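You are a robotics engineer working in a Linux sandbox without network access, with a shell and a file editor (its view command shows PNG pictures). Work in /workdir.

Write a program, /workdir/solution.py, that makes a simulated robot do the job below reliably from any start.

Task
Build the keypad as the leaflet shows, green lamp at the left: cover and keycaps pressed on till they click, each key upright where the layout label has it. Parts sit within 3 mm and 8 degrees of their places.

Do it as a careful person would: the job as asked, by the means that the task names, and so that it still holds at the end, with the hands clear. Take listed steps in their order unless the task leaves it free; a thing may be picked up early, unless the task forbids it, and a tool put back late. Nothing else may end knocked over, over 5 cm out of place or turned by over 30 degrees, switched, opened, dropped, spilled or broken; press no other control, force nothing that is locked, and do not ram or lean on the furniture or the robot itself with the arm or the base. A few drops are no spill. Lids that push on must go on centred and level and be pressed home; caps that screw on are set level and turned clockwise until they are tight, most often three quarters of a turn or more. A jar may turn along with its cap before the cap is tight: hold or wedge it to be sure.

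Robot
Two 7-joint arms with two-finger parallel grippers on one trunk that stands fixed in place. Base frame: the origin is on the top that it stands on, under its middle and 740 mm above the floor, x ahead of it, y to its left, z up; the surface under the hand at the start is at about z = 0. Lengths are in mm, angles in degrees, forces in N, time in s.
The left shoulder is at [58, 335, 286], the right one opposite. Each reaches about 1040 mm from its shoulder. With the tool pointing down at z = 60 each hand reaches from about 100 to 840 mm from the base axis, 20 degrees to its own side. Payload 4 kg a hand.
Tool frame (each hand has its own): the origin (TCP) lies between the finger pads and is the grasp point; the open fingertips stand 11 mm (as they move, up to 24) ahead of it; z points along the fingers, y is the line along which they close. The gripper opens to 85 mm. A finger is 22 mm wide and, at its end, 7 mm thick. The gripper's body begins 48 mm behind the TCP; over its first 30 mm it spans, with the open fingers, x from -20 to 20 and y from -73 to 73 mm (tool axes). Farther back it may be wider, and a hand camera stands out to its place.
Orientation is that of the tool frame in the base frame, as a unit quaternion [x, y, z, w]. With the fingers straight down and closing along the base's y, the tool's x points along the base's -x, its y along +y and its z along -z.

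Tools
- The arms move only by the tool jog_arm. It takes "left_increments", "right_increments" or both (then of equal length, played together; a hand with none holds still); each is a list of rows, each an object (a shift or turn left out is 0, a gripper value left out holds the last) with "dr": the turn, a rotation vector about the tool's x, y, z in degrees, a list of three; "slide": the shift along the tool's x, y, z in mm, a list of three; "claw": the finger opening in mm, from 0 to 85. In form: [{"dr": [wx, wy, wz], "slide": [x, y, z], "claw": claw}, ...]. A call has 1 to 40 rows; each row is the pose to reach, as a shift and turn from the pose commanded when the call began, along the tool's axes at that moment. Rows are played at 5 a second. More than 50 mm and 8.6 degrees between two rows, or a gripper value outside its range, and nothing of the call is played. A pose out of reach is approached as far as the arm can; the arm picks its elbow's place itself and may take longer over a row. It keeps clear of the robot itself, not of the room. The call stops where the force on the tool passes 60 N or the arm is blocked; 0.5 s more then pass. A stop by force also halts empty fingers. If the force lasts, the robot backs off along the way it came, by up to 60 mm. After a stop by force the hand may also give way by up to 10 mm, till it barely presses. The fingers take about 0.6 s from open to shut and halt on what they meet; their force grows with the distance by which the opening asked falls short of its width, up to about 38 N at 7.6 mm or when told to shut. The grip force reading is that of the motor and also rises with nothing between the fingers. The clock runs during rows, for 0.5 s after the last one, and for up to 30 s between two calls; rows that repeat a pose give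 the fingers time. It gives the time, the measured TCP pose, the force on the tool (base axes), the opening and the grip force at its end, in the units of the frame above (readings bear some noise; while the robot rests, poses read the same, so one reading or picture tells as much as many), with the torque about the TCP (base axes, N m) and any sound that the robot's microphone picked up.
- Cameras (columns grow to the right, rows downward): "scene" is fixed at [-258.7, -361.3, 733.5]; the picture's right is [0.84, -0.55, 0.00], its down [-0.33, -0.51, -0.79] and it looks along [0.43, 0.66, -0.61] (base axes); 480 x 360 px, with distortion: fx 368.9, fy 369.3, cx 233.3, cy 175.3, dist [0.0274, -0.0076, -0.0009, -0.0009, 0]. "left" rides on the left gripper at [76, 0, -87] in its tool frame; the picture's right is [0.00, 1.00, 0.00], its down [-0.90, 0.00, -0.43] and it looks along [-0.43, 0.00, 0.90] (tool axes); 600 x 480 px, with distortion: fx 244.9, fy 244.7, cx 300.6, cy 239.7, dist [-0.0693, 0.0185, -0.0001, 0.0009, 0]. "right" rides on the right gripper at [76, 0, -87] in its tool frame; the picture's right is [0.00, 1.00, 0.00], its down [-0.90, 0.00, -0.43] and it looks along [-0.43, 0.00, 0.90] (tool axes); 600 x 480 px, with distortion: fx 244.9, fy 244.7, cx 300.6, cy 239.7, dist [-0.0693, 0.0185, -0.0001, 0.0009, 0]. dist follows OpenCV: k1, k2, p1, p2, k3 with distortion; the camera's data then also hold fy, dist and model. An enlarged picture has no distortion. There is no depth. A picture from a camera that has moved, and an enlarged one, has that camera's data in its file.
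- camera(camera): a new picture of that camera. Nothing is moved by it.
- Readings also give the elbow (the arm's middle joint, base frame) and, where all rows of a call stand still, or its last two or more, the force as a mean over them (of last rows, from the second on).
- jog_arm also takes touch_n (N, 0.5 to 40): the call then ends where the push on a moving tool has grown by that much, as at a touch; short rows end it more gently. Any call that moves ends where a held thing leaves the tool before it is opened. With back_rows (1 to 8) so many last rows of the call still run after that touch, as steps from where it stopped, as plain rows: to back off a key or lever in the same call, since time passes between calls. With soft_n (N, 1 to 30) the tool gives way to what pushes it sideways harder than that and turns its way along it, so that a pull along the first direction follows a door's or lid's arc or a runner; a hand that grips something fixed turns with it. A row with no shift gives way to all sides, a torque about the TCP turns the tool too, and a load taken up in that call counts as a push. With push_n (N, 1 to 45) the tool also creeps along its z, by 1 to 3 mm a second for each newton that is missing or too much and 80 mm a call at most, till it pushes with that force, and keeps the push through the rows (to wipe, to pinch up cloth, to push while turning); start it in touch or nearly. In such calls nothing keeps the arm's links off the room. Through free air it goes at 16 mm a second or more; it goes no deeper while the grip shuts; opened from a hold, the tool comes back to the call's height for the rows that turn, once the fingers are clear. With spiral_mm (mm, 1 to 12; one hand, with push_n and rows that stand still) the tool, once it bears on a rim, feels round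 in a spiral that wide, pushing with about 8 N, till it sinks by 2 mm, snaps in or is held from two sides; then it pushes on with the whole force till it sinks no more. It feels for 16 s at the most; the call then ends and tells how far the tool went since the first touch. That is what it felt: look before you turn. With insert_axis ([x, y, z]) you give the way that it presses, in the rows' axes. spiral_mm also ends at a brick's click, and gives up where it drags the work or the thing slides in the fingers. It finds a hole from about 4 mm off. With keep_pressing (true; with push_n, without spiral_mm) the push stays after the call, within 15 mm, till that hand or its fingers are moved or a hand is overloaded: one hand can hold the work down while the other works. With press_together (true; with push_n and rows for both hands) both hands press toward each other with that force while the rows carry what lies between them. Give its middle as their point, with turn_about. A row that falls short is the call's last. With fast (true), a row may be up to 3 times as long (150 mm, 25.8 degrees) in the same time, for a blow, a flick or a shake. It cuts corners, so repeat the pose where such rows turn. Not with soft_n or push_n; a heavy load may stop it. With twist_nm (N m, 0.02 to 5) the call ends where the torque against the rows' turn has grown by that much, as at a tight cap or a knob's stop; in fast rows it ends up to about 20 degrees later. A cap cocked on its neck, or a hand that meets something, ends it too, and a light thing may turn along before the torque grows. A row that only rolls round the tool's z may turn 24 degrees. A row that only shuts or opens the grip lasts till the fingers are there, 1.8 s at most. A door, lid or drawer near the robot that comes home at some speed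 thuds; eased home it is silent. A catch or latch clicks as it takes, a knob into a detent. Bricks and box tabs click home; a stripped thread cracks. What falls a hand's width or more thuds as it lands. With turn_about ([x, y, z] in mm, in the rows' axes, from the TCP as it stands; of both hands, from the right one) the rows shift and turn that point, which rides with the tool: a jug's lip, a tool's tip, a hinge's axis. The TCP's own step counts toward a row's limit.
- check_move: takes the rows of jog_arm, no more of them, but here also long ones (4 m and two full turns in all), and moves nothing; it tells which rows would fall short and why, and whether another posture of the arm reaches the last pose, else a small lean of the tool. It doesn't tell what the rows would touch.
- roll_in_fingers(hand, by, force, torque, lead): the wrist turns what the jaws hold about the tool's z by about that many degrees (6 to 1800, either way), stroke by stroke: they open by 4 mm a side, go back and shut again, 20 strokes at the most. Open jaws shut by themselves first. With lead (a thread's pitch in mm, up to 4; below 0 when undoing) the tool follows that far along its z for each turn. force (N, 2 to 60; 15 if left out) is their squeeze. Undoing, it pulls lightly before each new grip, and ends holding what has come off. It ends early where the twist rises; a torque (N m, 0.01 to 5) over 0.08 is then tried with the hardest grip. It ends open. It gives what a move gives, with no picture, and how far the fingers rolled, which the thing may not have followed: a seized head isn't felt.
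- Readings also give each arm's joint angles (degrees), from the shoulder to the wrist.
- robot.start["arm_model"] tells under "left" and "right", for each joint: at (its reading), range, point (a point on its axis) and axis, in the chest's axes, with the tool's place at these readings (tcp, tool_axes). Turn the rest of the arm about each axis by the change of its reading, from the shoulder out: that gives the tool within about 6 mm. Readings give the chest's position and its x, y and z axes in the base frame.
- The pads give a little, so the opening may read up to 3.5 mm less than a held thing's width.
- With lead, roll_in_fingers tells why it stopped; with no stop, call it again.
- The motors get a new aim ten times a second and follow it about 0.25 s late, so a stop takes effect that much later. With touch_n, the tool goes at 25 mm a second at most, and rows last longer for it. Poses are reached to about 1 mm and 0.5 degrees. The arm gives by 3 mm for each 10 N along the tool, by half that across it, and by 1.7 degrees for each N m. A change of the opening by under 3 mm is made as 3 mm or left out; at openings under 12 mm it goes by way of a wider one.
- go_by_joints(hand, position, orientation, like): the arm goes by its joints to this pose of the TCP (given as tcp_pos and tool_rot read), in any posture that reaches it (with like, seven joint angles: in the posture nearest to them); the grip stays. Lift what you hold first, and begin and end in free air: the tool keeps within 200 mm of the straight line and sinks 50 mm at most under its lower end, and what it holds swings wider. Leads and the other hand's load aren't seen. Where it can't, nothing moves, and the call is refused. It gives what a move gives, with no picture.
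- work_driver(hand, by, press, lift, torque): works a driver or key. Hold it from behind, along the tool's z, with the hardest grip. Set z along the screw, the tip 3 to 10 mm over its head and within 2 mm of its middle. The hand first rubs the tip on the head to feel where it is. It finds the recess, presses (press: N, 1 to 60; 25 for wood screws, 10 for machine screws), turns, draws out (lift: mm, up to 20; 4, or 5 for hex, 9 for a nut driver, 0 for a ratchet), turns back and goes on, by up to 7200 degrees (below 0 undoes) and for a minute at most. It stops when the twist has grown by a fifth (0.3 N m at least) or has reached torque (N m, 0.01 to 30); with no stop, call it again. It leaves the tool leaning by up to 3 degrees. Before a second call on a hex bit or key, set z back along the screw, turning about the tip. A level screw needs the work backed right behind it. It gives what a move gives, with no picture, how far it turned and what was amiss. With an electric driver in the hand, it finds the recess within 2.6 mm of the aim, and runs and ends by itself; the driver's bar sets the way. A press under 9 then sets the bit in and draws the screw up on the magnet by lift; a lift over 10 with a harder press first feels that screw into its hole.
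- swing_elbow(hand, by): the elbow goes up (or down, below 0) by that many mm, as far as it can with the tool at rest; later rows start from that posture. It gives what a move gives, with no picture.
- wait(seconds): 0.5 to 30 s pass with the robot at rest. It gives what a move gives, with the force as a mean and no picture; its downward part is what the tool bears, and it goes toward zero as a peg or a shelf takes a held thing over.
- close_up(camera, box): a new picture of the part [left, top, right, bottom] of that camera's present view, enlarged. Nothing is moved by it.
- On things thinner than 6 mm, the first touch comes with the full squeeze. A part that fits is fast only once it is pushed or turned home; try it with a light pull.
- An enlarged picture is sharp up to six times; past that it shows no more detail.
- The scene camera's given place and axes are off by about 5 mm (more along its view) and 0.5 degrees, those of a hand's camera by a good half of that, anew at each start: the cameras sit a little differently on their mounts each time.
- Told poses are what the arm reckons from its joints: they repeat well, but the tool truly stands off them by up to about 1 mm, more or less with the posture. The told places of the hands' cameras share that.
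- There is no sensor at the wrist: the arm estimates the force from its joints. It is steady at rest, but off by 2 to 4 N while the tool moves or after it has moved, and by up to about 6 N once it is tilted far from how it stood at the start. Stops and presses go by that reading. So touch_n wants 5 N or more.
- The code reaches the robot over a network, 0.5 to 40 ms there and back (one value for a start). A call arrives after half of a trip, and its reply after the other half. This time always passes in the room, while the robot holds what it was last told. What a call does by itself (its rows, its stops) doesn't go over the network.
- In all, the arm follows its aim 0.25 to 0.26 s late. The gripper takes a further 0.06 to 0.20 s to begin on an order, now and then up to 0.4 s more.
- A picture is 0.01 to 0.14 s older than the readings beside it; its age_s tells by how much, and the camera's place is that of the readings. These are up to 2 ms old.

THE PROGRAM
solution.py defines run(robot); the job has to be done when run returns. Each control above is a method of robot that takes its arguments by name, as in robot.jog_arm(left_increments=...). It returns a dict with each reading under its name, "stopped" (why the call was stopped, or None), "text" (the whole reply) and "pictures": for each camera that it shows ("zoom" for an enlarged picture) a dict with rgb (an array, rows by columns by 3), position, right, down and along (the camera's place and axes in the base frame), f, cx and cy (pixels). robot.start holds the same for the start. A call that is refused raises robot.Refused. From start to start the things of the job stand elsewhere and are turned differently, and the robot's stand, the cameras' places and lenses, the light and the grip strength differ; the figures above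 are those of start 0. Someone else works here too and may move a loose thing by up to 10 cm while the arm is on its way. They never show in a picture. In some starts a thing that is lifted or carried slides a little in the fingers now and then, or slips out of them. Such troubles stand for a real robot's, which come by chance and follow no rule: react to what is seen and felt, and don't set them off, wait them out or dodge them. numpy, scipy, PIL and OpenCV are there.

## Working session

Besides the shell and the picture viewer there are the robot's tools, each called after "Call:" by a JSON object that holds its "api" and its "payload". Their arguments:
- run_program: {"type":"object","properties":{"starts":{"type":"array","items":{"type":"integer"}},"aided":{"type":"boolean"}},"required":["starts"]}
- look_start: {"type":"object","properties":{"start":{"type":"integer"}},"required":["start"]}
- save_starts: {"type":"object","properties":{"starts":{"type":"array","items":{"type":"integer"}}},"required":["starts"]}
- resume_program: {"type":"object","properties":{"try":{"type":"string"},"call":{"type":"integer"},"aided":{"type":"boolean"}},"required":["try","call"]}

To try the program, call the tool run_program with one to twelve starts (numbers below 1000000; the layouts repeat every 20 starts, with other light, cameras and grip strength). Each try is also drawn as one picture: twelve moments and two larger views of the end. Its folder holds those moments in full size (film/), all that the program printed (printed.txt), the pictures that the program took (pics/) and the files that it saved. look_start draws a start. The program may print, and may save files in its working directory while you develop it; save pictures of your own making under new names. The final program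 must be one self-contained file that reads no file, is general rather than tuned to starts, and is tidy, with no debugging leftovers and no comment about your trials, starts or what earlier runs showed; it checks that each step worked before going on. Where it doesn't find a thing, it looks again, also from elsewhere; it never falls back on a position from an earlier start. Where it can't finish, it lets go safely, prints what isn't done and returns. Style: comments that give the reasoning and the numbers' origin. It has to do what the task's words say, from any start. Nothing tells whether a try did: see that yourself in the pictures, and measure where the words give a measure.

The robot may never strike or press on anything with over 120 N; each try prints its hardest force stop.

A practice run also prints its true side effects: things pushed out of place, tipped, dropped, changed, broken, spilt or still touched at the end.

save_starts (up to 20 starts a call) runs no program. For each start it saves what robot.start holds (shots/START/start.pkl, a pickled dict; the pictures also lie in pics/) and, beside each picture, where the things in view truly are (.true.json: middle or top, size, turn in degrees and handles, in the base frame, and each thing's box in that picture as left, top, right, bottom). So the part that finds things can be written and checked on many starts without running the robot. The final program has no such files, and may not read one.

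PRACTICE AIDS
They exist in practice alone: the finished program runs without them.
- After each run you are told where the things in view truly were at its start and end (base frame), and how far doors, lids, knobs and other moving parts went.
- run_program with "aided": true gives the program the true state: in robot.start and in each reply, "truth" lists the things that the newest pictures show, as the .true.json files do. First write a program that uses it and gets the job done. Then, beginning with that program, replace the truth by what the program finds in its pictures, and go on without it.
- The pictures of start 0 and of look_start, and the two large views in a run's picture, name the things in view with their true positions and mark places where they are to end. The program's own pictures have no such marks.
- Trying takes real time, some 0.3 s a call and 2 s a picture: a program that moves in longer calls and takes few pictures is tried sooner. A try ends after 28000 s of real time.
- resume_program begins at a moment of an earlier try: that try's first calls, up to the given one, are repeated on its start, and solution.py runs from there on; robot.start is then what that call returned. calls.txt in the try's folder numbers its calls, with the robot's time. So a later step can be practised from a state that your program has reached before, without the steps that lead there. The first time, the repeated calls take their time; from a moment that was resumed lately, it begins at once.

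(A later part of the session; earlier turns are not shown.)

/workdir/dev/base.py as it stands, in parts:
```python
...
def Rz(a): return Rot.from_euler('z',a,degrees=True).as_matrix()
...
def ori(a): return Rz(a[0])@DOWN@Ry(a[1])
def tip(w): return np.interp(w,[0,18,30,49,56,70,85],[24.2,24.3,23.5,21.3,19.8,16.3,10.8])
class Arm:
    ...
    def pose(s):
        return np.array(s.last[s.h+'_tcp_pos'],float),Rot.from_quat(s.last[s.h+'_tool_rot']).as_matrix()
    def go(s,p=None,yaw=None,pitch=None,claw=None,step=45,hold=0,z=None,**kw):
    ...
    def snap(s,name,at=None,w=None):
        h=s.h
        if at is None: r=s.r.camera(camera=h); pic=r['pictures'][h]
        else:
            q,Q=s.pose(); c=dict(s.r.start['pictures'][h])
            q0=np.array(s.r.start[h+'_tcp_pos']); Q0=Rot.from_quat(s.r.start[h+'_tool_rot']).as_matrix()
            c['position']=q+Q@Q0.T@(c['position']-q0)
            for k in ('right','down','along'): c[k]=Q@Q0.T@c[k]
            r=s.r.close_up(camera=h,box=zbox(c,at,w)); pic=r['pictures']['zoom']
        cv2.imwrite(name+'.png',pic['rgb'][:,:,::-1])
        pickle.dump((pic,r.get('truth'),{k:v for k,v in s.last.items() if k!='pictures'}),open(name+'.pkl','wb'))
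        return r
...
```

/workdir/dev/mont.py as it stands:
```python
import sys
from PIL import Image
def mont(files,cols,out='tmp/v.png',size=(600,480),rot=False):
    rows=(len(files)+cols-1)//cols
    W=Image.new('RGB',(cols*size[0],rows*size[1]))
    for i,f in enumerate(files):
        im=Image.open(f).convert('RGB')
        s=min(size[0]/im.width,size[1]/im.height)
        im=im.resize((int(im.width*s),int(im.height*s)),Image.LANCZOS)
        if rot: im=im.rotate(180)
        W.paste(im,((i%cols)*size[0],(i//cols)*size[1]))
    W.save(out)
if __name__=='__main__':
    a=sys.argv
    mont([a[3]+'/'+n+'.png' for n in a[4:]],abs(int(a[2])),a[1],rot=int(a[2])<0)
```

View /workdir/tmp/v.png

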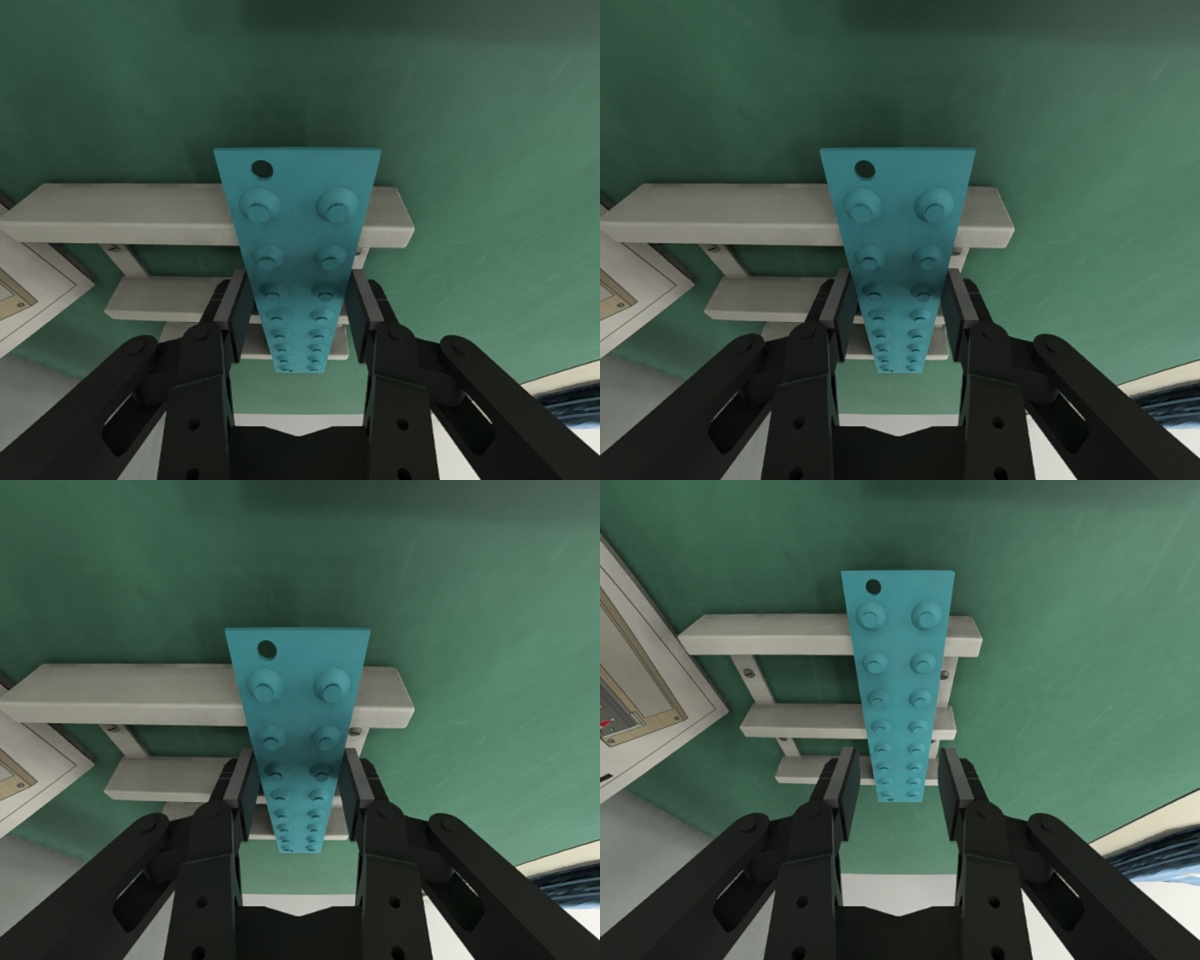

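```bash
cd /workdir && cp dev/base.py solution.py && cat >> solution.py <<'E'
def run(robot):
    L=Arm(robot,'left'); L.p=np.array([301.17,584.1,47.87]); L.a=np.array([-268.96,-22]); L.R=ori(L.a)
    for w in (44,40,36,32,28,24,20,16):
        L.go(claw=w,hold=3,z=24+tip(w)*np.cos(np.radians(22))+4.1); L.snap('d%d'%w)
        if L.last['left_grasp_force']>6: break
    L.go(z=60,step=5); L.snap('up0'); L.go(z=80); r=L.snap('up'); print([t for t in r['truth'] if 'dome' in t['name']])
    print(L.last['text'])
E
```

```text
(no output)
```

Call:
{"api": "resume_program", "payload": {"try": "runs/010_start0", "call": 54, "aided": true}}

```text
start 0: the program ran to its end; ended at 82 s after 16 calls; force stops 0; side effects: kp domes is still touched; picture: runs/012_start0/film.png
truly, at the start (base frame, mm): keypad back plate middle [38.0, 636.0, 7.0], turned 105.0 degrees; keypad circuit sheet middle [382.0, 630.0, 28.0], turned -91.0 degrees; rubber dome sheet middle [300.0, 634.0, 31.0], turned -89.0 degrees; keypad cover middle [384.0, 339.0, 8.0], turned -89.0 degrees; keycap middle [263.0, -65.0, 12.0], turned -99.0 degrees; keycap middle [216.0, -59.0, 12.0], turned -93.0 degrees; keycap middle [314.0, -71.0, 12.0], turned -96.0 degrees; keycap middle [229.0, 44.0, 12.0], turned -101.0 degrees; keycap middle [361.0, -80.0, 12.0], turned -96.0 degrees; keycap middle [326.0, 26.0, 12.0], turned -93.0 degrees; keycap middle [319.0, -23.0, 12.0], turned -95.0 degrees; keycap middle [222.0, -6.0, 12.0], turned -99.0 degrees; keycap middle [285.0, 86.0, 12.0], turned -94.0 degrees; keycap middle [383.0, 71.0, 12.0], turned -95.0 degrees; keycap middle [272.0, -15.0, 12.0], turned -102.0 degrees; keycap middle [237.0, 92.0, 12.0], turned -98.0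 degrees
truly, at the end (base frame, mm): keypad back plate middle [275.0, 332.0, 19.0], turned -90.0 degrees; keypad circuit sheet middle [275.0, 337.0, 20.0], turned -90.0 degrees; rubber dome sheet middle [300.0, 635.0, 61.0], turned -89.0 degrees; keypad cover middle [384.0, 339.0, 8.0], turned -89.0 degrees; keycap middle [263.0, -65.0, 12.0], turned -99.0 degrees; keycap middle [216.0, -59.0, 12.0], turned -93.0 degrees; keycap middle [314.0, -71.0, 12.0], turned -96.0 degrees; keycap middle [229.0, 44.0, 12.0], turned -101.0 degrees; keycap middle [361.0, -80.0, 12.0], turned -96.0 degrees; keycap middle [326.0, 26.0, 12.0], turned -93.0 degrees; keycap middle [319.0, -23.0, 12.0], turned -95.0 degrees; keycap middle [222.0, -6.0, 12.0], turned -99.0 degrees; keycap middle [285.0, 86.0, 12.0], turned -94.0 degrees; keycap middle [383.0, 71.0, 12.0], turned -95.0 degrees; keycap middle [272.0, -15.0, 12.0], turned -102.0 degrees; keycap middle [237.0, 92.0, 12.0], turned -98.0 degrees
l go [301.17 584.1   48.39] [-268.96  -22.  ] -> [301.3 584.5  47.8] aerr [-0.22 -0.11 -0.07] F [1.6, -0.4, 1.8] M [0.04, 0.05, 0.14] w 44.5 0.6 t 72.1  
l go [301.17 584.1   48.82] [-268.96  -22.  ] -> [301.3 584.5  47.8] aerr [-0.22 -0.11 -0.07] F [1.6, -0.4, 2.4] M [-0.03, 0.08, 0.15] w 39.6 1.1 t 73.7  
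l go [301.17 584.1   49.24] [-268.96  -22.  ] -> [301.4 584.8  48.7] aerr [-0.22 -0.11 -0.07] F [0.6, 0.5, 1.7] M [-0.29, 0.05, 0.08] w 36.7 1.1 t 75.2  
l go [301.17 584.1   49.67] [-268.96  -22.  ] -> [301.4 584.8  48.7] aerr [-0.22 -0.11 -0.07] F [0.5, 0.3, 1.9] M [-0.29, 0.05, 0.07] w 31.7 1.2 t 76.8  
l go [301.17 584.1   50.01] [-268.96  -22.  ] -> [301.4 584.7  48.8] aerr [-0.22 -0.11 -0.07] F [0.6, 0.6, 2.5] M [-0.36, 0.06, 0.08] w 28.4 3.2 t 78.3  
l go [301.17 584.1   50.26] [-268.96  -22.  ] -> [301.4 584.6  49. ] aerr [-0.22 -0.11 -0.07] F [0.9, 0.6, 3.0] M [-0.38, 0.05, 0.2] w 25.2 6.4 t 79.9  
l go [301.17 584.1   60.  ] [-268.96  -22.  ] -> [301.1 584.3  59.1] aerr [-0.16 -0.17 -0.17] F [-0.6, 1.0, -1.0] M [0.01, -0.27, -0.13] w 25.2 6.7 t 80.8  
l go [301.17 584.1   80.  ] [-268.96  -22.  ] -> [300.9 584.7  79.2] aerr [-0.16 -0.17 -0.17] F [-0.3, 1.0, -0.4] M [-0.01, 0.2, -0.17] w 25.2 6.5 t 81.5  
[{'name': 'rubber dome sheet', 'centre': [300.0, 635.0, 61.0], 'size': [229.0, 49.0, 6.0], 'yaw': -89.0, 'tilt': 0, 'foot_top_z': [58.0, 64.0]}]
time: 81.5
left_tcp_pos: [300.9, 584.7, 79.2]
left_tool_rot: [0.7, -0.689, -0.134, -0.134]
left_force: [-0.3, 1.0, -0.4]
left_moment: [-0.01, 0.2, -0.17]
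left_width: 25.2
left_grasp_force: 6.5
left_joint angles: [-79.3, 66.3, -86.9, 134.7, 87.7, 89.1, 34.7]
left_elbow: [120.0, 708.1, 461.1]
right_tcp_pos: [181.1, -659.0, 329.9]
right_tool_rot: [1.0, 0.001, 0.001, 0.0]
right_force: [0.9, -0.5, -1.1]
right_moment: [0.15, 0.12, 0.07]
right_width: 85.1
right_grasp_force: 0.1
right_joint angles: [-13.4, 8.8, 66.3, 97.6, -8.3, 78.9, 81.2]
right_elbow: [126.0, -355.0, 701.1]
left joints allow a turn about the tool's z of: [140.0, -210.0]
chest position: [0.1, -0.0, 285.7]
chest axes: [[1.0, 0.0, 0.0], [0.0, 1.0, 0.0], [0.0, 0.0, 1.0]]
```

```bash
cd /workdir && python3 dev/mont.py tmp/v.png 3 runs/012_start0 d36 d32 d28 d24 up0 up
```

```text
(no output)
```

View /workdir/tmp/v.png

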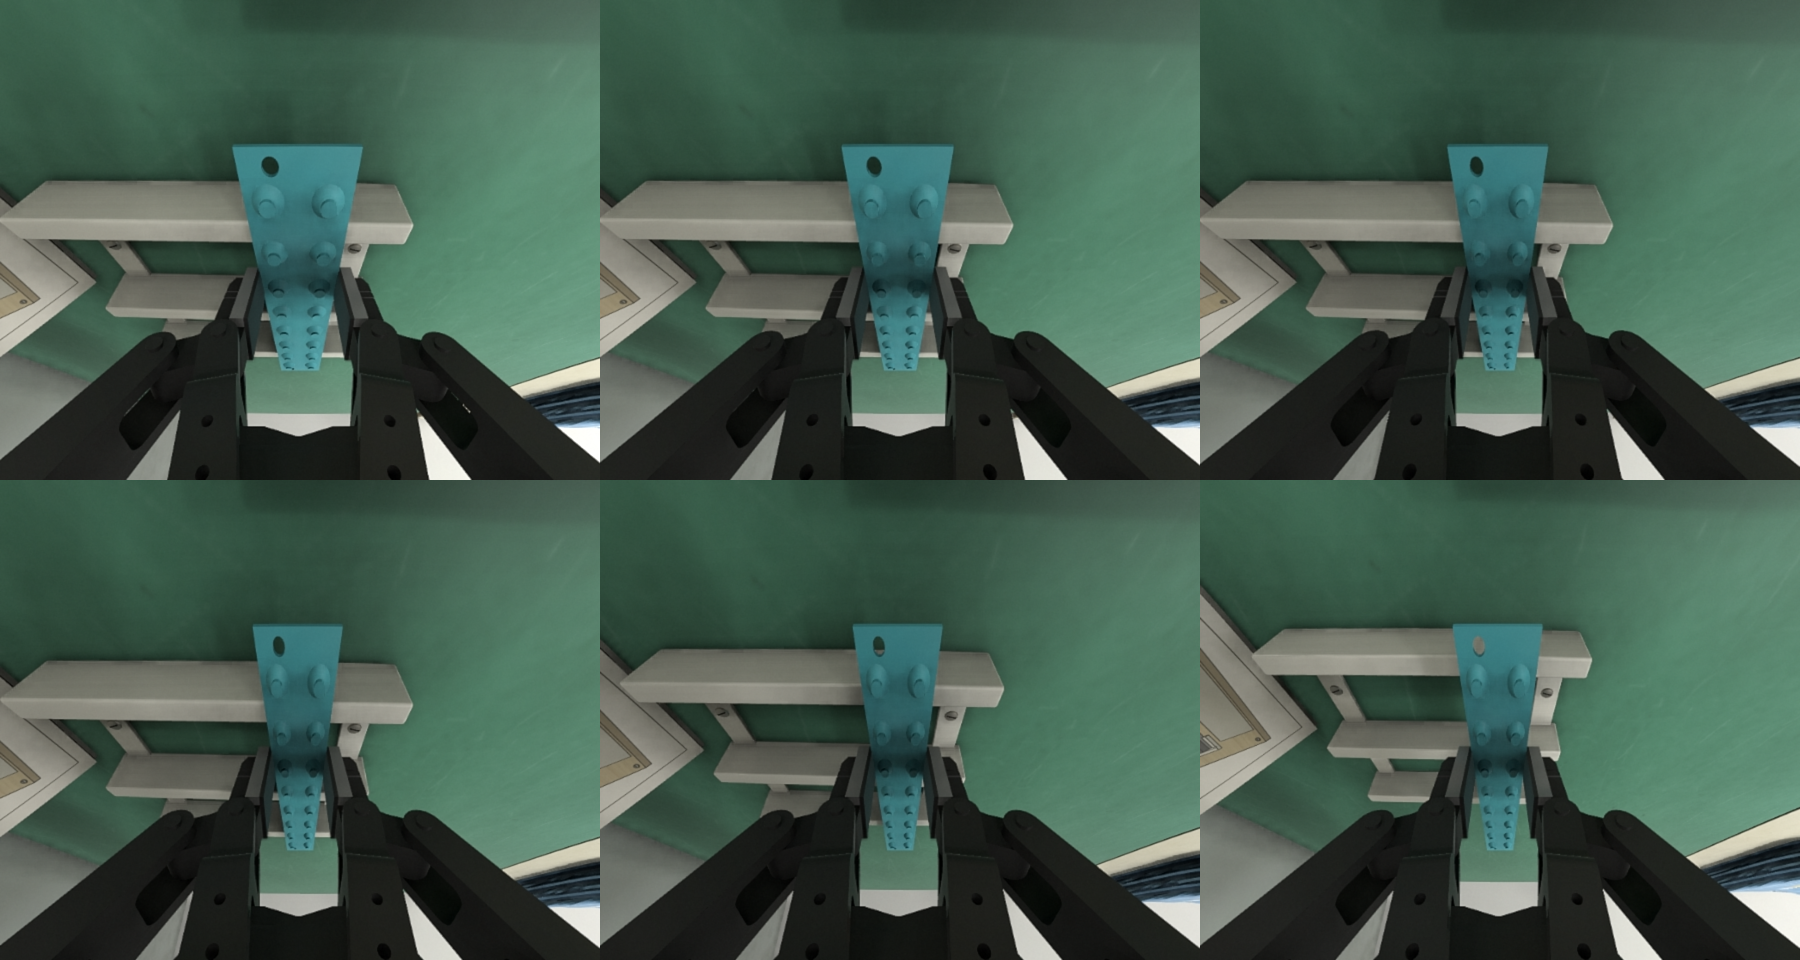

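```bash
cd /workdir && tail -4 runs/012_start0/calls.txt; cp dev/base.py solution.py && cat >> solution.py <<'E'
def run(robot):
    L=Arm(robot,'left'); L.p=np.array([301.17,584.1,80]); L.a=np.array([-268.96,-22]); L.R=ori(L.a)
    L.go(z=100)
    L.go([340,400,100],-270)
    t=np.array([274.98,287.0,0])
    L.go(t+[0,0,100]); L.go(z=58,step=20,hold=1)
    for i in range(2):
        e=t-L.pose()[0]; L.go(L.p+[e[0],e[1],0],hold=1)
    L.snap('over')
    for z in (54,52,50,48):
        L.go(z=z,step=0.7,touch_n=6); r=L.snap('z%d'%z); print([t for t in r['truth'] if 'dome' in t['name']])
    L.go(z=44,step=0.7,touch_n=6); r=L.snap('down'); print([t for t in r['truth'] if 'dome' in t['name']])
    L.go(z=L.p[2]+0.8,hold=1)
    L.go(claw=58,hold=2); r=L.snap('open'); print([t for t in r['truth'] if 'dome' in t['name']])
    L.go(z=59,step=5); L.go(z=130); L.snap('done')
E
```

```text
67 80.8 s jog_arm
68 80.8 s camera
69 81.5 s jog_arm
70 81.6 s camera
```

Call:
{"api": "resume_program", "payload": {"try": "runs/012_start0", "call": 69, "aided": true}}

```text
start 0: the program ran to its end; ended at 101 s after 23 calls; force stops 0; side effects: none; picture: runs/013_start0/film.png
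truly, at the start (base frame, mm): keypad back plate middle [38.0, 636.0, 7.0], turned 105.0 degrees; keypad circuit sheet middle [382.0, 630.0, 28.0], turned -91.0 degrees; rubber dome sheet middle [300.0, 634.0, 31.0], turned -89.0 degrees; keypad cover middle [384.0, 339.0, 8.0], turned -89.0 degrees; keycap middle [263.0, -65.0, 12.0], turned -99.0 degrees; keycap middle [216.0, -59.0, 12.0], turned -93.0 degrees; keycap middle [314.0, -71.0, 12.0], turned -96.0 degrees; keycap middle [229.0, 44.0, 12.0], turned -101.0 degrees; keycap middle [361.0, -80.0, 12.0], turned -96.0 degrees; keycap middle [326.0, 26.0, 12.0], turned -93.0 degrees; keycap middle [319.0, -23.0, 12.0], turned -95.0 degrees; keycap middle [222.0, -6.0, 12.0], turned -99.0 degrees; keycap middle [285.0, 86.0, 12.0], turned -94.0 degrees; keycap middle [383.0, 71.0, 12.0], turned -95.0 degrees; keycap middle [272.0, -15.0, 12.0], turned -102.0 degrees; keycap middle [237.0, 92.0, 12.0], turned -98.0 degrees
truly, at the end (base frame, mm): keypad back plate middle [274.0, 332.0, 19.0], turned -90.0 degrees; keypad circuit sheet middle [274.0, 337.0, 20.0], turned -90.0 degrees; rubber dome sheet middle [273.0, 338.0, 33.0], turned -90.0 degrees; keypad cover middle [384.0, 339.0, 8.0], turned -89.0 degrees; keycap middle [263.0, -65.0, 12.0], turned -99.0 degrees; keycap middle [216.0, -59.0, 12.0], turned -93.0 degrees; keycap middle [314.0, -71.0, 12.0], turned -96.0 degrees; keycap middle [229.0, 44.0, 12.0], turned -101.0 degrees; keycap middle [361.0, -80.0, 12.0], turned -96.0 degrees; keycap middle [326.0, 26.0, 12.0], turned -93.0 degrees; keycap middle [319.0, -23.0, 12.0], turned -95.0 degrees; keycap middle [222.0, -6.0, 12.0], turned -99.0 degrees; keycap middle [285.0, 86.0, 12.0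], turned -94.0 degrees; keycap middle [383.0, 71.0, 12.0], turned -95.0 degrees; keycap middle [272.0, -15.0, 12.0], turned -102.0 degrees; keycap middle [237.0, 92.0, 12.0], turned -98.0 degrees
, 2.2, 2.5] M [-0.43, -0.15, 0.12] w 25.2 7.2 t 87.1  
l go [275.34 286.9   58.  ] [-270.  -22.] -> [275.2 287.8  56.5] aerr [0.1  0.08 0.02] F [-2.0, 1.6, 2.4] M [-0.37, -0.37, -0.09] w 25.2 6.4 t 88.0  
l go [275.34 286.9   54.  ] [-270.  -22.] -> [275.2 287.8  52.8] aerr [0.1  0.08 0.02] F [-0.8, 1.3, 2.4] M [-0.35, -0.15, 0.14] w 25.2 6.7 t 89.8  
[{'name': 'rubber dome sheet', 'centre': [275.0, 338.0, 35.0], 'size': [229.0, 49.0, 6.0], 'yaw': -90.0, 'tilt': 0, 'foot_top_z': [32.0, 38.0]}]
l go [275.34 286.9   52.  ] [-270.  -22.] -> [275.  286.7  51.2] aerr [0.1  0.08 0.02] F [1.0, 1.5, 1.3] M [-0.46, 0.05, 0.2] w 25.2 6.5 t 90.9  
[{'name': 'rubber dome sheet', 'centre': [275.0, 337.0, 33.0], 'size': [229.0, 49.0, 6.0], 'yaw': -90.0, 'tilt': 0, 'foot_top_z': [30.0, 37.0]}]
l go [275.34 286.9   50.  ] [-270.  -22.] -> [275.4 287.6  48.8] aerr [0.1  0.08 0.02] F [-0.6, -0.1, 1.6] M [-0.31, -0.04, -0.04] w 25.2 6.5 t 92.0  
[{'name': 'rubber dome sheet', 'centre': [276.0, 338.0, 31.0], 'size': [229.0, 49.0, 6.0], 'yaw': -90.0, 'tilt': 0, 'foot_top_z': [28.0, 34.0]}]
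l go [275.34 286.9   48.  ] [-270.  -22.] -> [275.9 287.6  47.4] aerr [ 0.17  0.   -0.  ] F [-0.7, -0.5, 3.0] M [-0.16, -0.05, 0.0] w 25.2 6.7 t 93.2  
[{'name': 'rubber dome sheet', 'centre': [276.0, 338.0, 29.0], 'size': [229.0, 49.0, 6.0], 'yaw': -90.0, 'tilt': 0, 'foot_top_z': [27.0, 32.0]}]
l go [275.34 286.9   44.  ] [-270.  -22.] -> [275.8 287.5  47.3] aerr [ 0.1  -0.08 -0.02] F [-1.5, -1.2, 4.0] M [-0.09, -0.36, -0.18] w 23.9 12.1 t 94.9 stopped in row 6 (left hand): the force on the tool changed by as much 
[{'name': 'rubber dome sheet', 'centre': [276.0, 338.0, 29.0], 'size': [229.0, 49.0, 6.0], 'yaw': -90.0, 'tilt': 3, 'foot_top_z': [25.0, 33.0]}]
l go [275.8 287.5  48.1] [-270.  -22.] -> [281.6 287.5  53.3] aerr [ 0.43 -0.73 -0.06] F [13.7, 1.9, 16.9] M [-0.24, -0.21, -0.2] w 28.4 20.4 t 96.3  
l go [275.8 287.5  48.1] [-270.  -22.] -> [283.4 287.4  56.7] aerr [ 0.35 -0.62 -0.2 ] F [-1.2, 1.1, 0.0] M [-0.07, -0.32, -0.16] w 58.0 0.2 t 99.1  
[{'name': 'rubber dome sheet', 'centre': [273.0, 338.0, 33.0], 'size': [229.0, 49.0, 6.0], 'yaw': -90.0, 'tilt': 22, 'foot_top_z': [21.0, 44.0]}]
l go [275.8 287.5  59. ] [-270.  -22.] -> [274.7 288.   58.8] aerr [-0.06 -0.37 -0.24] F [0.1, 0.1, 1.0] M [-0.22, -0.08, 0.16] w 58.0 0.0 t 100.3  
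l go [275.8 287.5 130. ] [-270.  -22.] -> [275.  288.  129.2] aerr [-0.14 -0.29 -0.22] F [-0.2, 0.5, -0.3] M [0.01, -0.05, -0.16] w 58.0 0.0 t 101.2
```

```bash
cd /workdir && python3 dev/mont.py tmp/v.png 3 runs/013_start0 z54 z50 z48 down open done
```

```text
(no output)
```

View /workdir/tmp/v.png

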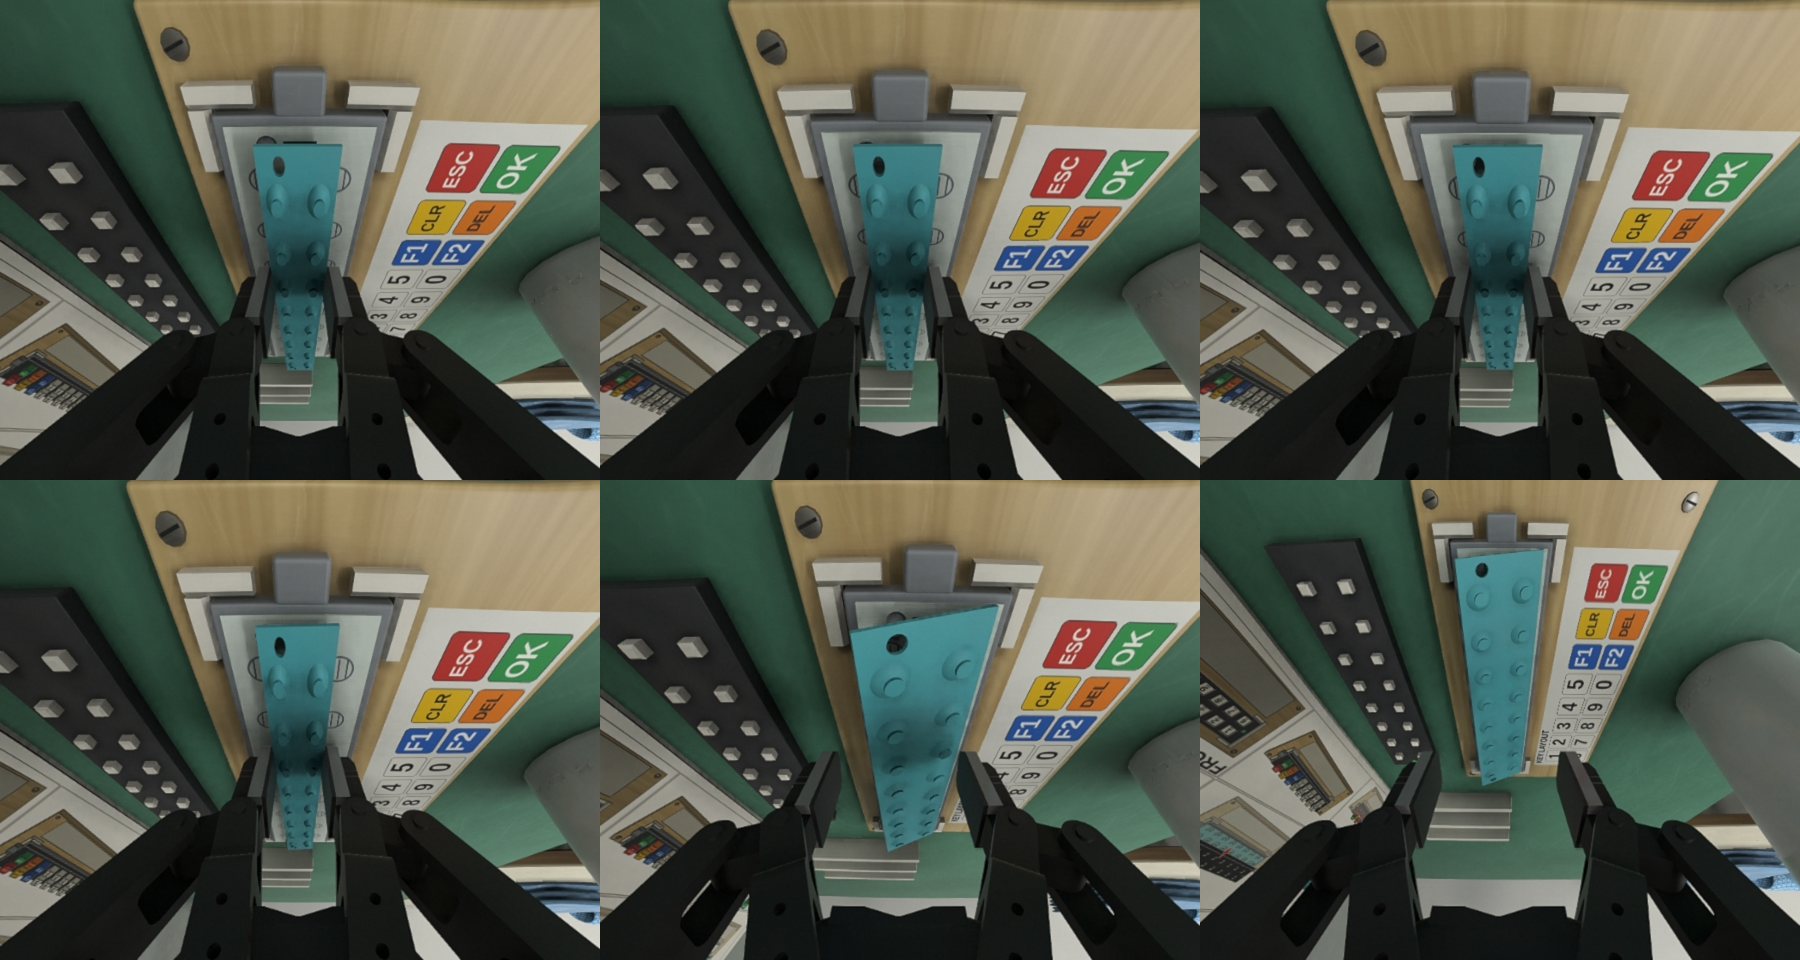

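```bash
cd /workdir && cp dev/base.py solution.py && cat >> solution.py <<'E'
def dome(r): return [(t['centre'],t['yaw'],t['tilt'],t['foot_top_z']) for t in r['truth'] if 'dome' in t['name']]
def run(robot):
    L=Arm(robot,'left'); L.p=np.array([301.17,584.1,47.87]); L.a=np.array([-268.96,-22]); L.R=ori(L.a)
    L.go(z=46.8,hold=1)
    L.go(claw=24,hold=4)
    L.go(z=60,step=5); L.go(z=100)
    L.go([340,400,100],-270)
    t=np.array([274.98,287.0,0])
    L.go(t+[0,0,100]); L.go(z=58,step=20,hold=1)
    for i in range(2):
        e=t-L.pose()[0]; L.go(L.p+[e[0],e[1],0],hold=1)
    print(dome(L.snap('over')))
    L.go(z=44,step=0.7,touch_n=5); print(dome(L.snap('down')))
    z0=L.p[2]+1.0
    for w in (30,35,40,45,49,53,58):
        L.go(z=z0-(23.9-tip(min(w,49)))*0.93,claw=w,hold=1); print(dome(L.snap('w%d'%w)))
    L.go(z=59,step=5); L.go(z=130); L.snap('done')
E
```

```text
(no output)
```

Call:
{"api": "resume_program", "payload": {"try": "runs/010_start0", "call": 54, "aided": true}}

```text
start 0: the program ran to its end; ended at 95 s after 29 calls; force stops 0; side effects: none; picture: runs/014_start0/film.png
truly, at the start (base frame, mm): keypad back plate middle [38.0, 636.0, 7.0], turned 105.0 degrees; keypad circuit sheet middle [382.0, 630.0, 28.0], turned -91.0 degrees; rubber dome sheet middle [300.0, 634.0, 31.0], turned -89.0 degrees; keypad cover middle [384.0, 339.0, 8.0], turned -89.0 degrees; keycap middle [263.0, -65.0, 12.0], turned -99.0 degrees; keycap middle [216.0, -59.0, 12.0], turned -93.0 degrees; keycap middle [314.0, -71.0, 12.0], turned -96.0 degrees; keycap middle [229.0, 44.0, 12.0], turned -101.0 degrees; keycap middle [361.0, -80.0, 12.0], turned -96.0 degrees; keycap middle [326.0, 26.0, 12.0], turned -93.0 degrees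; keycap middle [319.0, -23.0, 12.0], turned -95.0 degrees; keycap middle [222.0, -6.0, 12.0], turned -99.0 degrees; keycap middle [285.0, 86.0, 12.0], turned -94.0 degrees; keycap middle [383.0, 71.0, 12.0], turned -95.0 degrees; keycap middle [272.0, -15.0, 12.0], turned -102.0 degrees; keycap middle [237.0, 92.0, 12.0], turned -98.0 degrees
truly, at the end (base frame, mm): keypad back plate middle [274.0, 332.0, 19.0], turned -90.0 degrees; keypad circuit sheet middle [274.0, 337.0, 20.0], turned -90.0 degrees; rubber dome sheet middle [272.0, 339.0, 27.0], turned -90.0 degrees; keypad cover middle [384.0, 339.0, 8.0], turned -89.0 degrees; keycap middle [263.0, -65.0, 12.0], turned -99.0 degrees; keycap middle [216.0, -59.0, 12.0], turned -93.0 degrees; keycap middle [314.0, -71.0, 12.0], turned -96.0 degrees; keycap middle [229.0, 44.0, 12.0], turned -101.0 degrees; keycap middle [361.0, -80.0, 12.0], turned -96.0 degrees; keycap middle [326.0, 26.0, 12.0], turned -93.0 degrees; keycap middle [319.0, -23.0, 12.0], turned -95.0 degrees; keycap middle [222.0, -6.0, 12.0], turned -99.0 degrees; keycap middle [285.0, 86.0, 12.0], turned -94.0 degrees; keycap middle [383.0, 71.0, 12.0], turned -95.0 degrees; keycap middle [272.0, -15.0, 12.0], turned -102.0 degrees; keycap middle [237.0, 92.0, 12.0], turned -98.0 degrees
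5.9 5.2 t 77.8  
l go [274.98 287.    58.  ] [-270.  -22.] -> [274.6 287.4  57.1] aerr [-0.06 -0.08 -0.02] F [-1.1, -0.3, 2.5] M [-0.07, -0.33, 0.24] w 25.9 5.3 t 79.2  
l go [275.36 286.6   58.  ] [-270.  -22.] -> [275.5 287.   57.1] aerr [-0.08 -0.09  0.06] F [-1.8, -0.4, 1.1] M [-0.21, -0.3, 0.26] w 25.9 5.6 t 80.0  
l go [274.84 286.6   58.  ] [-270.  -22.] -> [274.5 287.5  57. ] aerr [-0.06 -0.08 -0.02] F [-0.6, -0.3, 0.2] M [-0.01, -0.3, 0.18] w 25.9 5.7 t 81.0  
[([275.0, 338.0, 41.0], -90.0, 0, [38.0, 44.0])]
l go [274.84 286.6   44.  ] [-270.  -22.] -> [274.9 286.5  47.2] aerr [-0.14 -0.   -0.  ] F [-1.0, -0.5, 1.7] M [-0.18, -0.27, 0.03] w 22.9 29.4 t 84.8 stopped in row 17 (left hand): the force on the tool changed by as muc 
[([275.0, 337.0, 31.0], -90.0, 0, [28.0, 34.0])]
l go [274.9  286.5   47.83] [-270.  -22.] -> [274.9 286.5  47.1] aerr [-0.22 -0.08 -0.02] F [-0.8, -0.2, 1.8] M [-0.21, -0.26, 0.05] w 30.8 1.7 t 86.0  
[([274.0, 337.0, 27.0], -90.0, 13, [19.0, 35.0])]
l go [274.9  286.5   47.29] [-270.  -22.] -> [274.9 286.5  47.1] aerr [-0.22 -0.08 -0.02] F [-0.9, -0.5, 2.2] M [-0.14, -0.29, 0.04] w 35.6 0.8 t 87.1  
[([274.0, 337.0, 27.0], -90.0, 11, [20.0, 35.0])]
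l go [274.9  286.5   46.75] [-270.  -22.] -> [275.5 286.9  47.7] aerr [-0.08 -0.06 -0.09] F [2.0, 0.0, 4.8] M [-0.07, -0.25, -0.01] w 40.9 4.3 t 88.3  
[([273.0, 337.0, 27.0], -90.0, 9, [21.0, 34.0])]
l go [274.9  286.5   46.21] [-270.  -22.] -> [274.6 286.8  46.5] aerr [-0.16  0.02 -0.08] F [-0.4, 0.6, 3.8] M [-0.25, -0.12, 0.19] w 45.2 0.0 t 89.9  
[([272.0, 338.0, 27.0], -90.0, 9, [21.0, 34.0])]
l go [274.9  286.5   45.78] [-270.  -22.] -> [274.5 286.6  45.7] aerr [-0.08  0.09 -0.06] F [0.1, 0.3, 3.4] M [-0.28, 0.04, 0.23] w 49.1 0.2 t 91.0  
[([272.0, 338.0, 27.0], -90.0, 9, [21.0, 34.0])]
l go [274.9  286.5   45.78] [-270.  -22.] -> [274.5 286.6  45.7] aerr [-0.08  0.09 -0.06] F [0.1, 0.5, 2.6] M [-0.27, 0.02, 0.23] w 53.3 0.0 t 92.2  
[([272.0, 339.0, 27.0], -90.0, 8, [21.0, 34.0])]
l go [274.9  286.5   45.78] [-270.  -22.] -> [274.5 286.6  45.7] aerr [-0.08  0.09 -0.06] F [0.1, 0.5, 2.8] M [-0.28, 0.0, 0.23] w 58.0 0.0 t 93.3  
[([272.0, 339.0, 27.0], -90.0, 8, [21.0, 34.0])]
l go [274.9 286.5  59. ] [-270.  -22.] -> [275.  287.2  59.1] aerr [-0.24 -0.06 -0.09] F [-2.3, 1.4, 0.3] M [-0.39, -0.28, -0.34] w 58.0 0.1 t 94.5  
l go [274.9 286.5 130. ] [-270.  -22.] -> [274.6 286.7 129.1] aerr [-0.32  0.02 -0.08] F [-0.4, 0.6, 0.3] M [-0.13, -0.26, -0.15] w 58.0 0.0 t 95.4
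```

```bash
cd /workdir && python3 dev/mont.py tmp/v.png 3 runs/014_start0 down w30 w40 w49 w58 done
```

```text
(no output)
```

View /workdir/tmp/v.png

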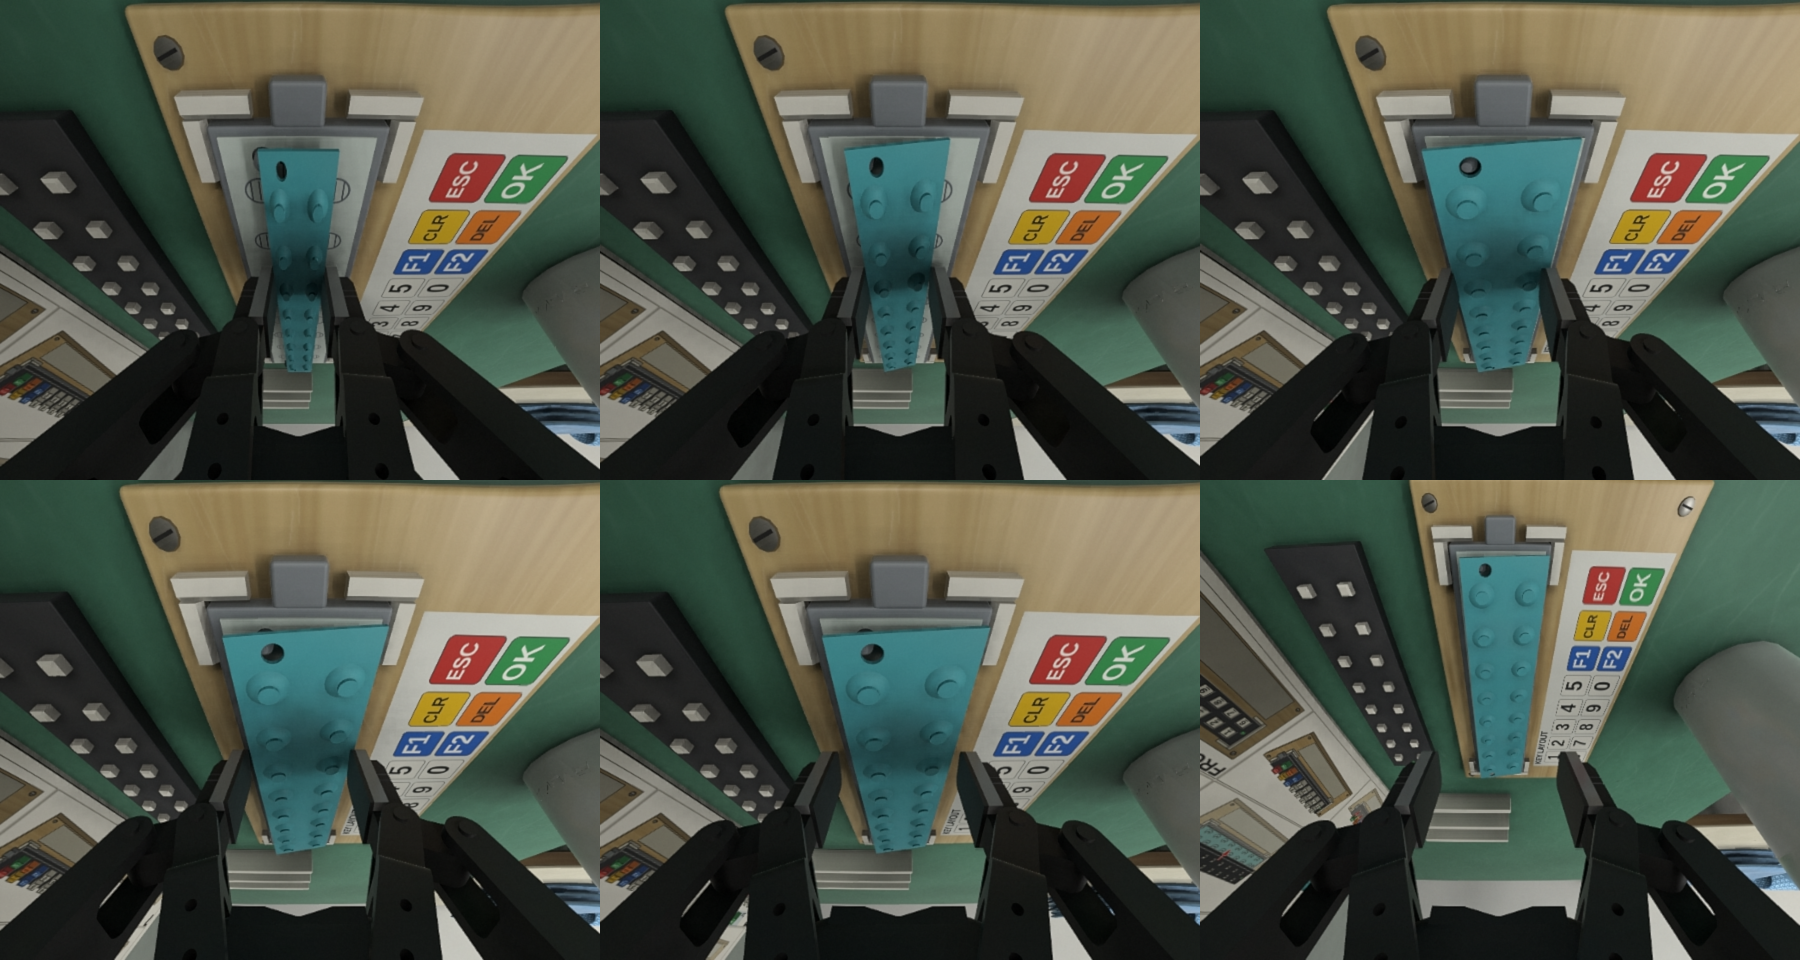

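```bash
cd /workdir && cp dev/base.py solution.py && cat >> solution.py <<'E'
def dome(r): return [(t['centre'],t['yaw'],t['tilt'],t['foot_top_z']) for t in r['truth'] if 'dome' in t['name']]
def run(robot):
    L=Arm(robot,'left'); L.p=np.array([301.17,584.1,47.87]); L.a=np.array([-268.96,-22]); L.R=ori(L.a)
    L.go(z=90)
    c=np.array([300.5,634.47,0]); O=Rz(-88.96)
    L.go(c+O@[0,13.5,90],-178.96,0,claw=0)
    L.go(c+O@[13.5,13.5,64],hold=1); L.snap('a',c+[0,0,30],200)
    L.go(z=50,step=0.7,touch_n=5); print('tip z',L.pose()[0][2]-24.2)
    L.go(z=70); L.go(c+O@[0,13.5,70],claw=44); L.go(z=59,hold=1)
    L.go(z=47,step=0.7,touch_n=5); print('tip z',L.pose()[0][2]-tip(44))
    L.snap('b',c+[0,0,30],200)
    L.go(z=L.p[2]+2.0,hold=1)
    L.go(claw=26,hold=4); L.snap('c',c+[0,0,30],200)
    L.go(z=75,step=5); print(dome(L.snap('d')))
E
```

```text
(no output)
```

Call:
{"api": "resume_program", "payload": {"try": "runs/010_start0", "call": 54, "aided": true}}

```text
start 0: the program crashed; ended at 75 s after 3 calls; force stops 0; side effects: none; picture: runs/015_start0/film.png
truly, at the start (base frame, mm): keypad back plate middle [38.0, 636.0, 7.0], turned 105.0 degrees; keypad circuit sheet middle [382.0, 630.0, 28.0], turned -91.0 degrees; rubber dome sheet middle [300.0, 634.0, 31.0], turned -89.0 degrees; keypad cover middle [384.0, 339.0, 8.0], turned -89.0 degrees; keycap middle [263.0, -65.0, 12.0], turned -99.0 degrees; keycap middle [216.0, -59.0, 12.0], turned -93.0 degrees; keycap middle [314.0, -71.0, 12.0], turned -96.0 degrees; keycap middle [229.0, 44.0, 12.0], turned -101.0 degrees; keycap middle [361.0, -80.0, 12.0], turned -96.0 degrees; keycap middle [326.0, 26.0, 12.0], turned -93.0 degrees; keycap middle [319.0, -23.0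, 12.0], turned -95.0 degrees; keycap middle [222.0, -6.0, 12.0], turned -99.0 degrees; keycap middle [285.0, 86.0, 12.0], turned -94.0 degrees; keycap middle [383.0, 71.0, 12.0], turned -95.0 degrees; keycap middle [272.0, -15.0, 12.0], turned -102.0 degrees; keycap middle [237.0, 92.0, 12.0], turned -98.0 degrees
truly, at the end (base frame, mm): keypad back plate middle [275.0, 332.0, 19.0], turned -90.0 degrees; keypad circuit sheet middle [275.0, 337.0, 20.0], turned -90.0 degrees; rubber dome sheet middle [300.0, 634.0, 31.0], turned -89.0 degrees; keypad cover middle [384.0, 339.0, 8.0], turned -89.0 degrees; keycap middle [263.0, -65.0, 12.0], turned -99.0 degrees; keycap middle [216.0, -59.0, 12.0], turned -93.0 degrees; keycap middle [314.0, -71.0, 12.0], turned -96.0 degrees; keycap middle [229.0, 44.0, 12.0], turned -101.0 degrees; keycap middle [361.0, -80.0, 12.0], turned -96.0 degrees; keycap middle [326.0, 26.0, 12.0], turned -93.0 degrees; keycap middle [319.0, -23.0, 12.0], turned -95.0 degrees; keycap middle [222.0, -6.0, 12.0], turned -99.0 degrees; keycap middle [285.0, 86.0, 12.0], turned -94.0 degrees; keycap middle [383.0, 71.0, 12.0], turned -95.0 degrees; keycap middle [272.0, -15.0, 12.0], turned -102.0 degrees; keycap middle [237.0, 92.0, 12.0], turned -98.0 degrees
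l go [301.17 584.1   90.  ] [-268.96  -22.  ] -> [301.3 584.5  89.5] aerr [-0.16 -0.17 -0.17] F [0.3, -0.2, 1.0] M [-0.09, 0.04, -0.02] w 64.4 0.1 t 71.1  
l go [314.   634.72  90.  ] [-178.96    0.  ] -> [314.2 635.2  88.5] aerr [-0.11 -0.12  0.22] F [-1.1, -3.5, 1.4] M [0.51, -0.03, -0.04] w 0.0 30.6 t 74.0  
l go [314.24 621.22  64.  ] [-178.96    0.  ] -> [313.9 621.1  63.2] aerr [-0.11 -0.12  0.11] F [-1.0, 2.0, 2.4] M [-0.25, -0.3, 0.02] w 0.0 29.6 t 74.9  
Traceback (most recent call last):
  File "solution.py", line 74, in run
    L.go(c+O@[13.5,13.5,64],hold=1); L.snap('a',c+[0,0,30],200)
                                     ~~~~~~^^^^^^^^^^^^^^^^^^^^
  File "solution.py", line 43, in snap
    q,Q=s.pose(); c=dict(s.r.start['pictures'][h])
                         ~~~~~~~~~~~~~~~~~~~~~^^^
KeyError: 'left'
```

```bash
cd /workdir && python3 - <<'E'
s=open('dev/base.py').read()
a=s.index("            q,Q=s.pose(); c=dict(s.r.start"); b=s.index("            r=s.r.close_up")
new='''            q,Q=s.pose(); c=dict(position=q+Q@[76,0,-87.],right=Q@[0,1.,0],down=Q@[-.9026,0,-.4305],along=Q@[-.4305,0,.9026],f=245,cx=300,cy=240,dist=[-.07,.018,0,0,0])
'''
s2=s[:a]+new+s[b:]
open('dev/base.py','w').write(s2)
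t=open('solution.py').read(); open('solution.py','w').write(s2+t[len(s):])
E
```

```text
(no output)
```

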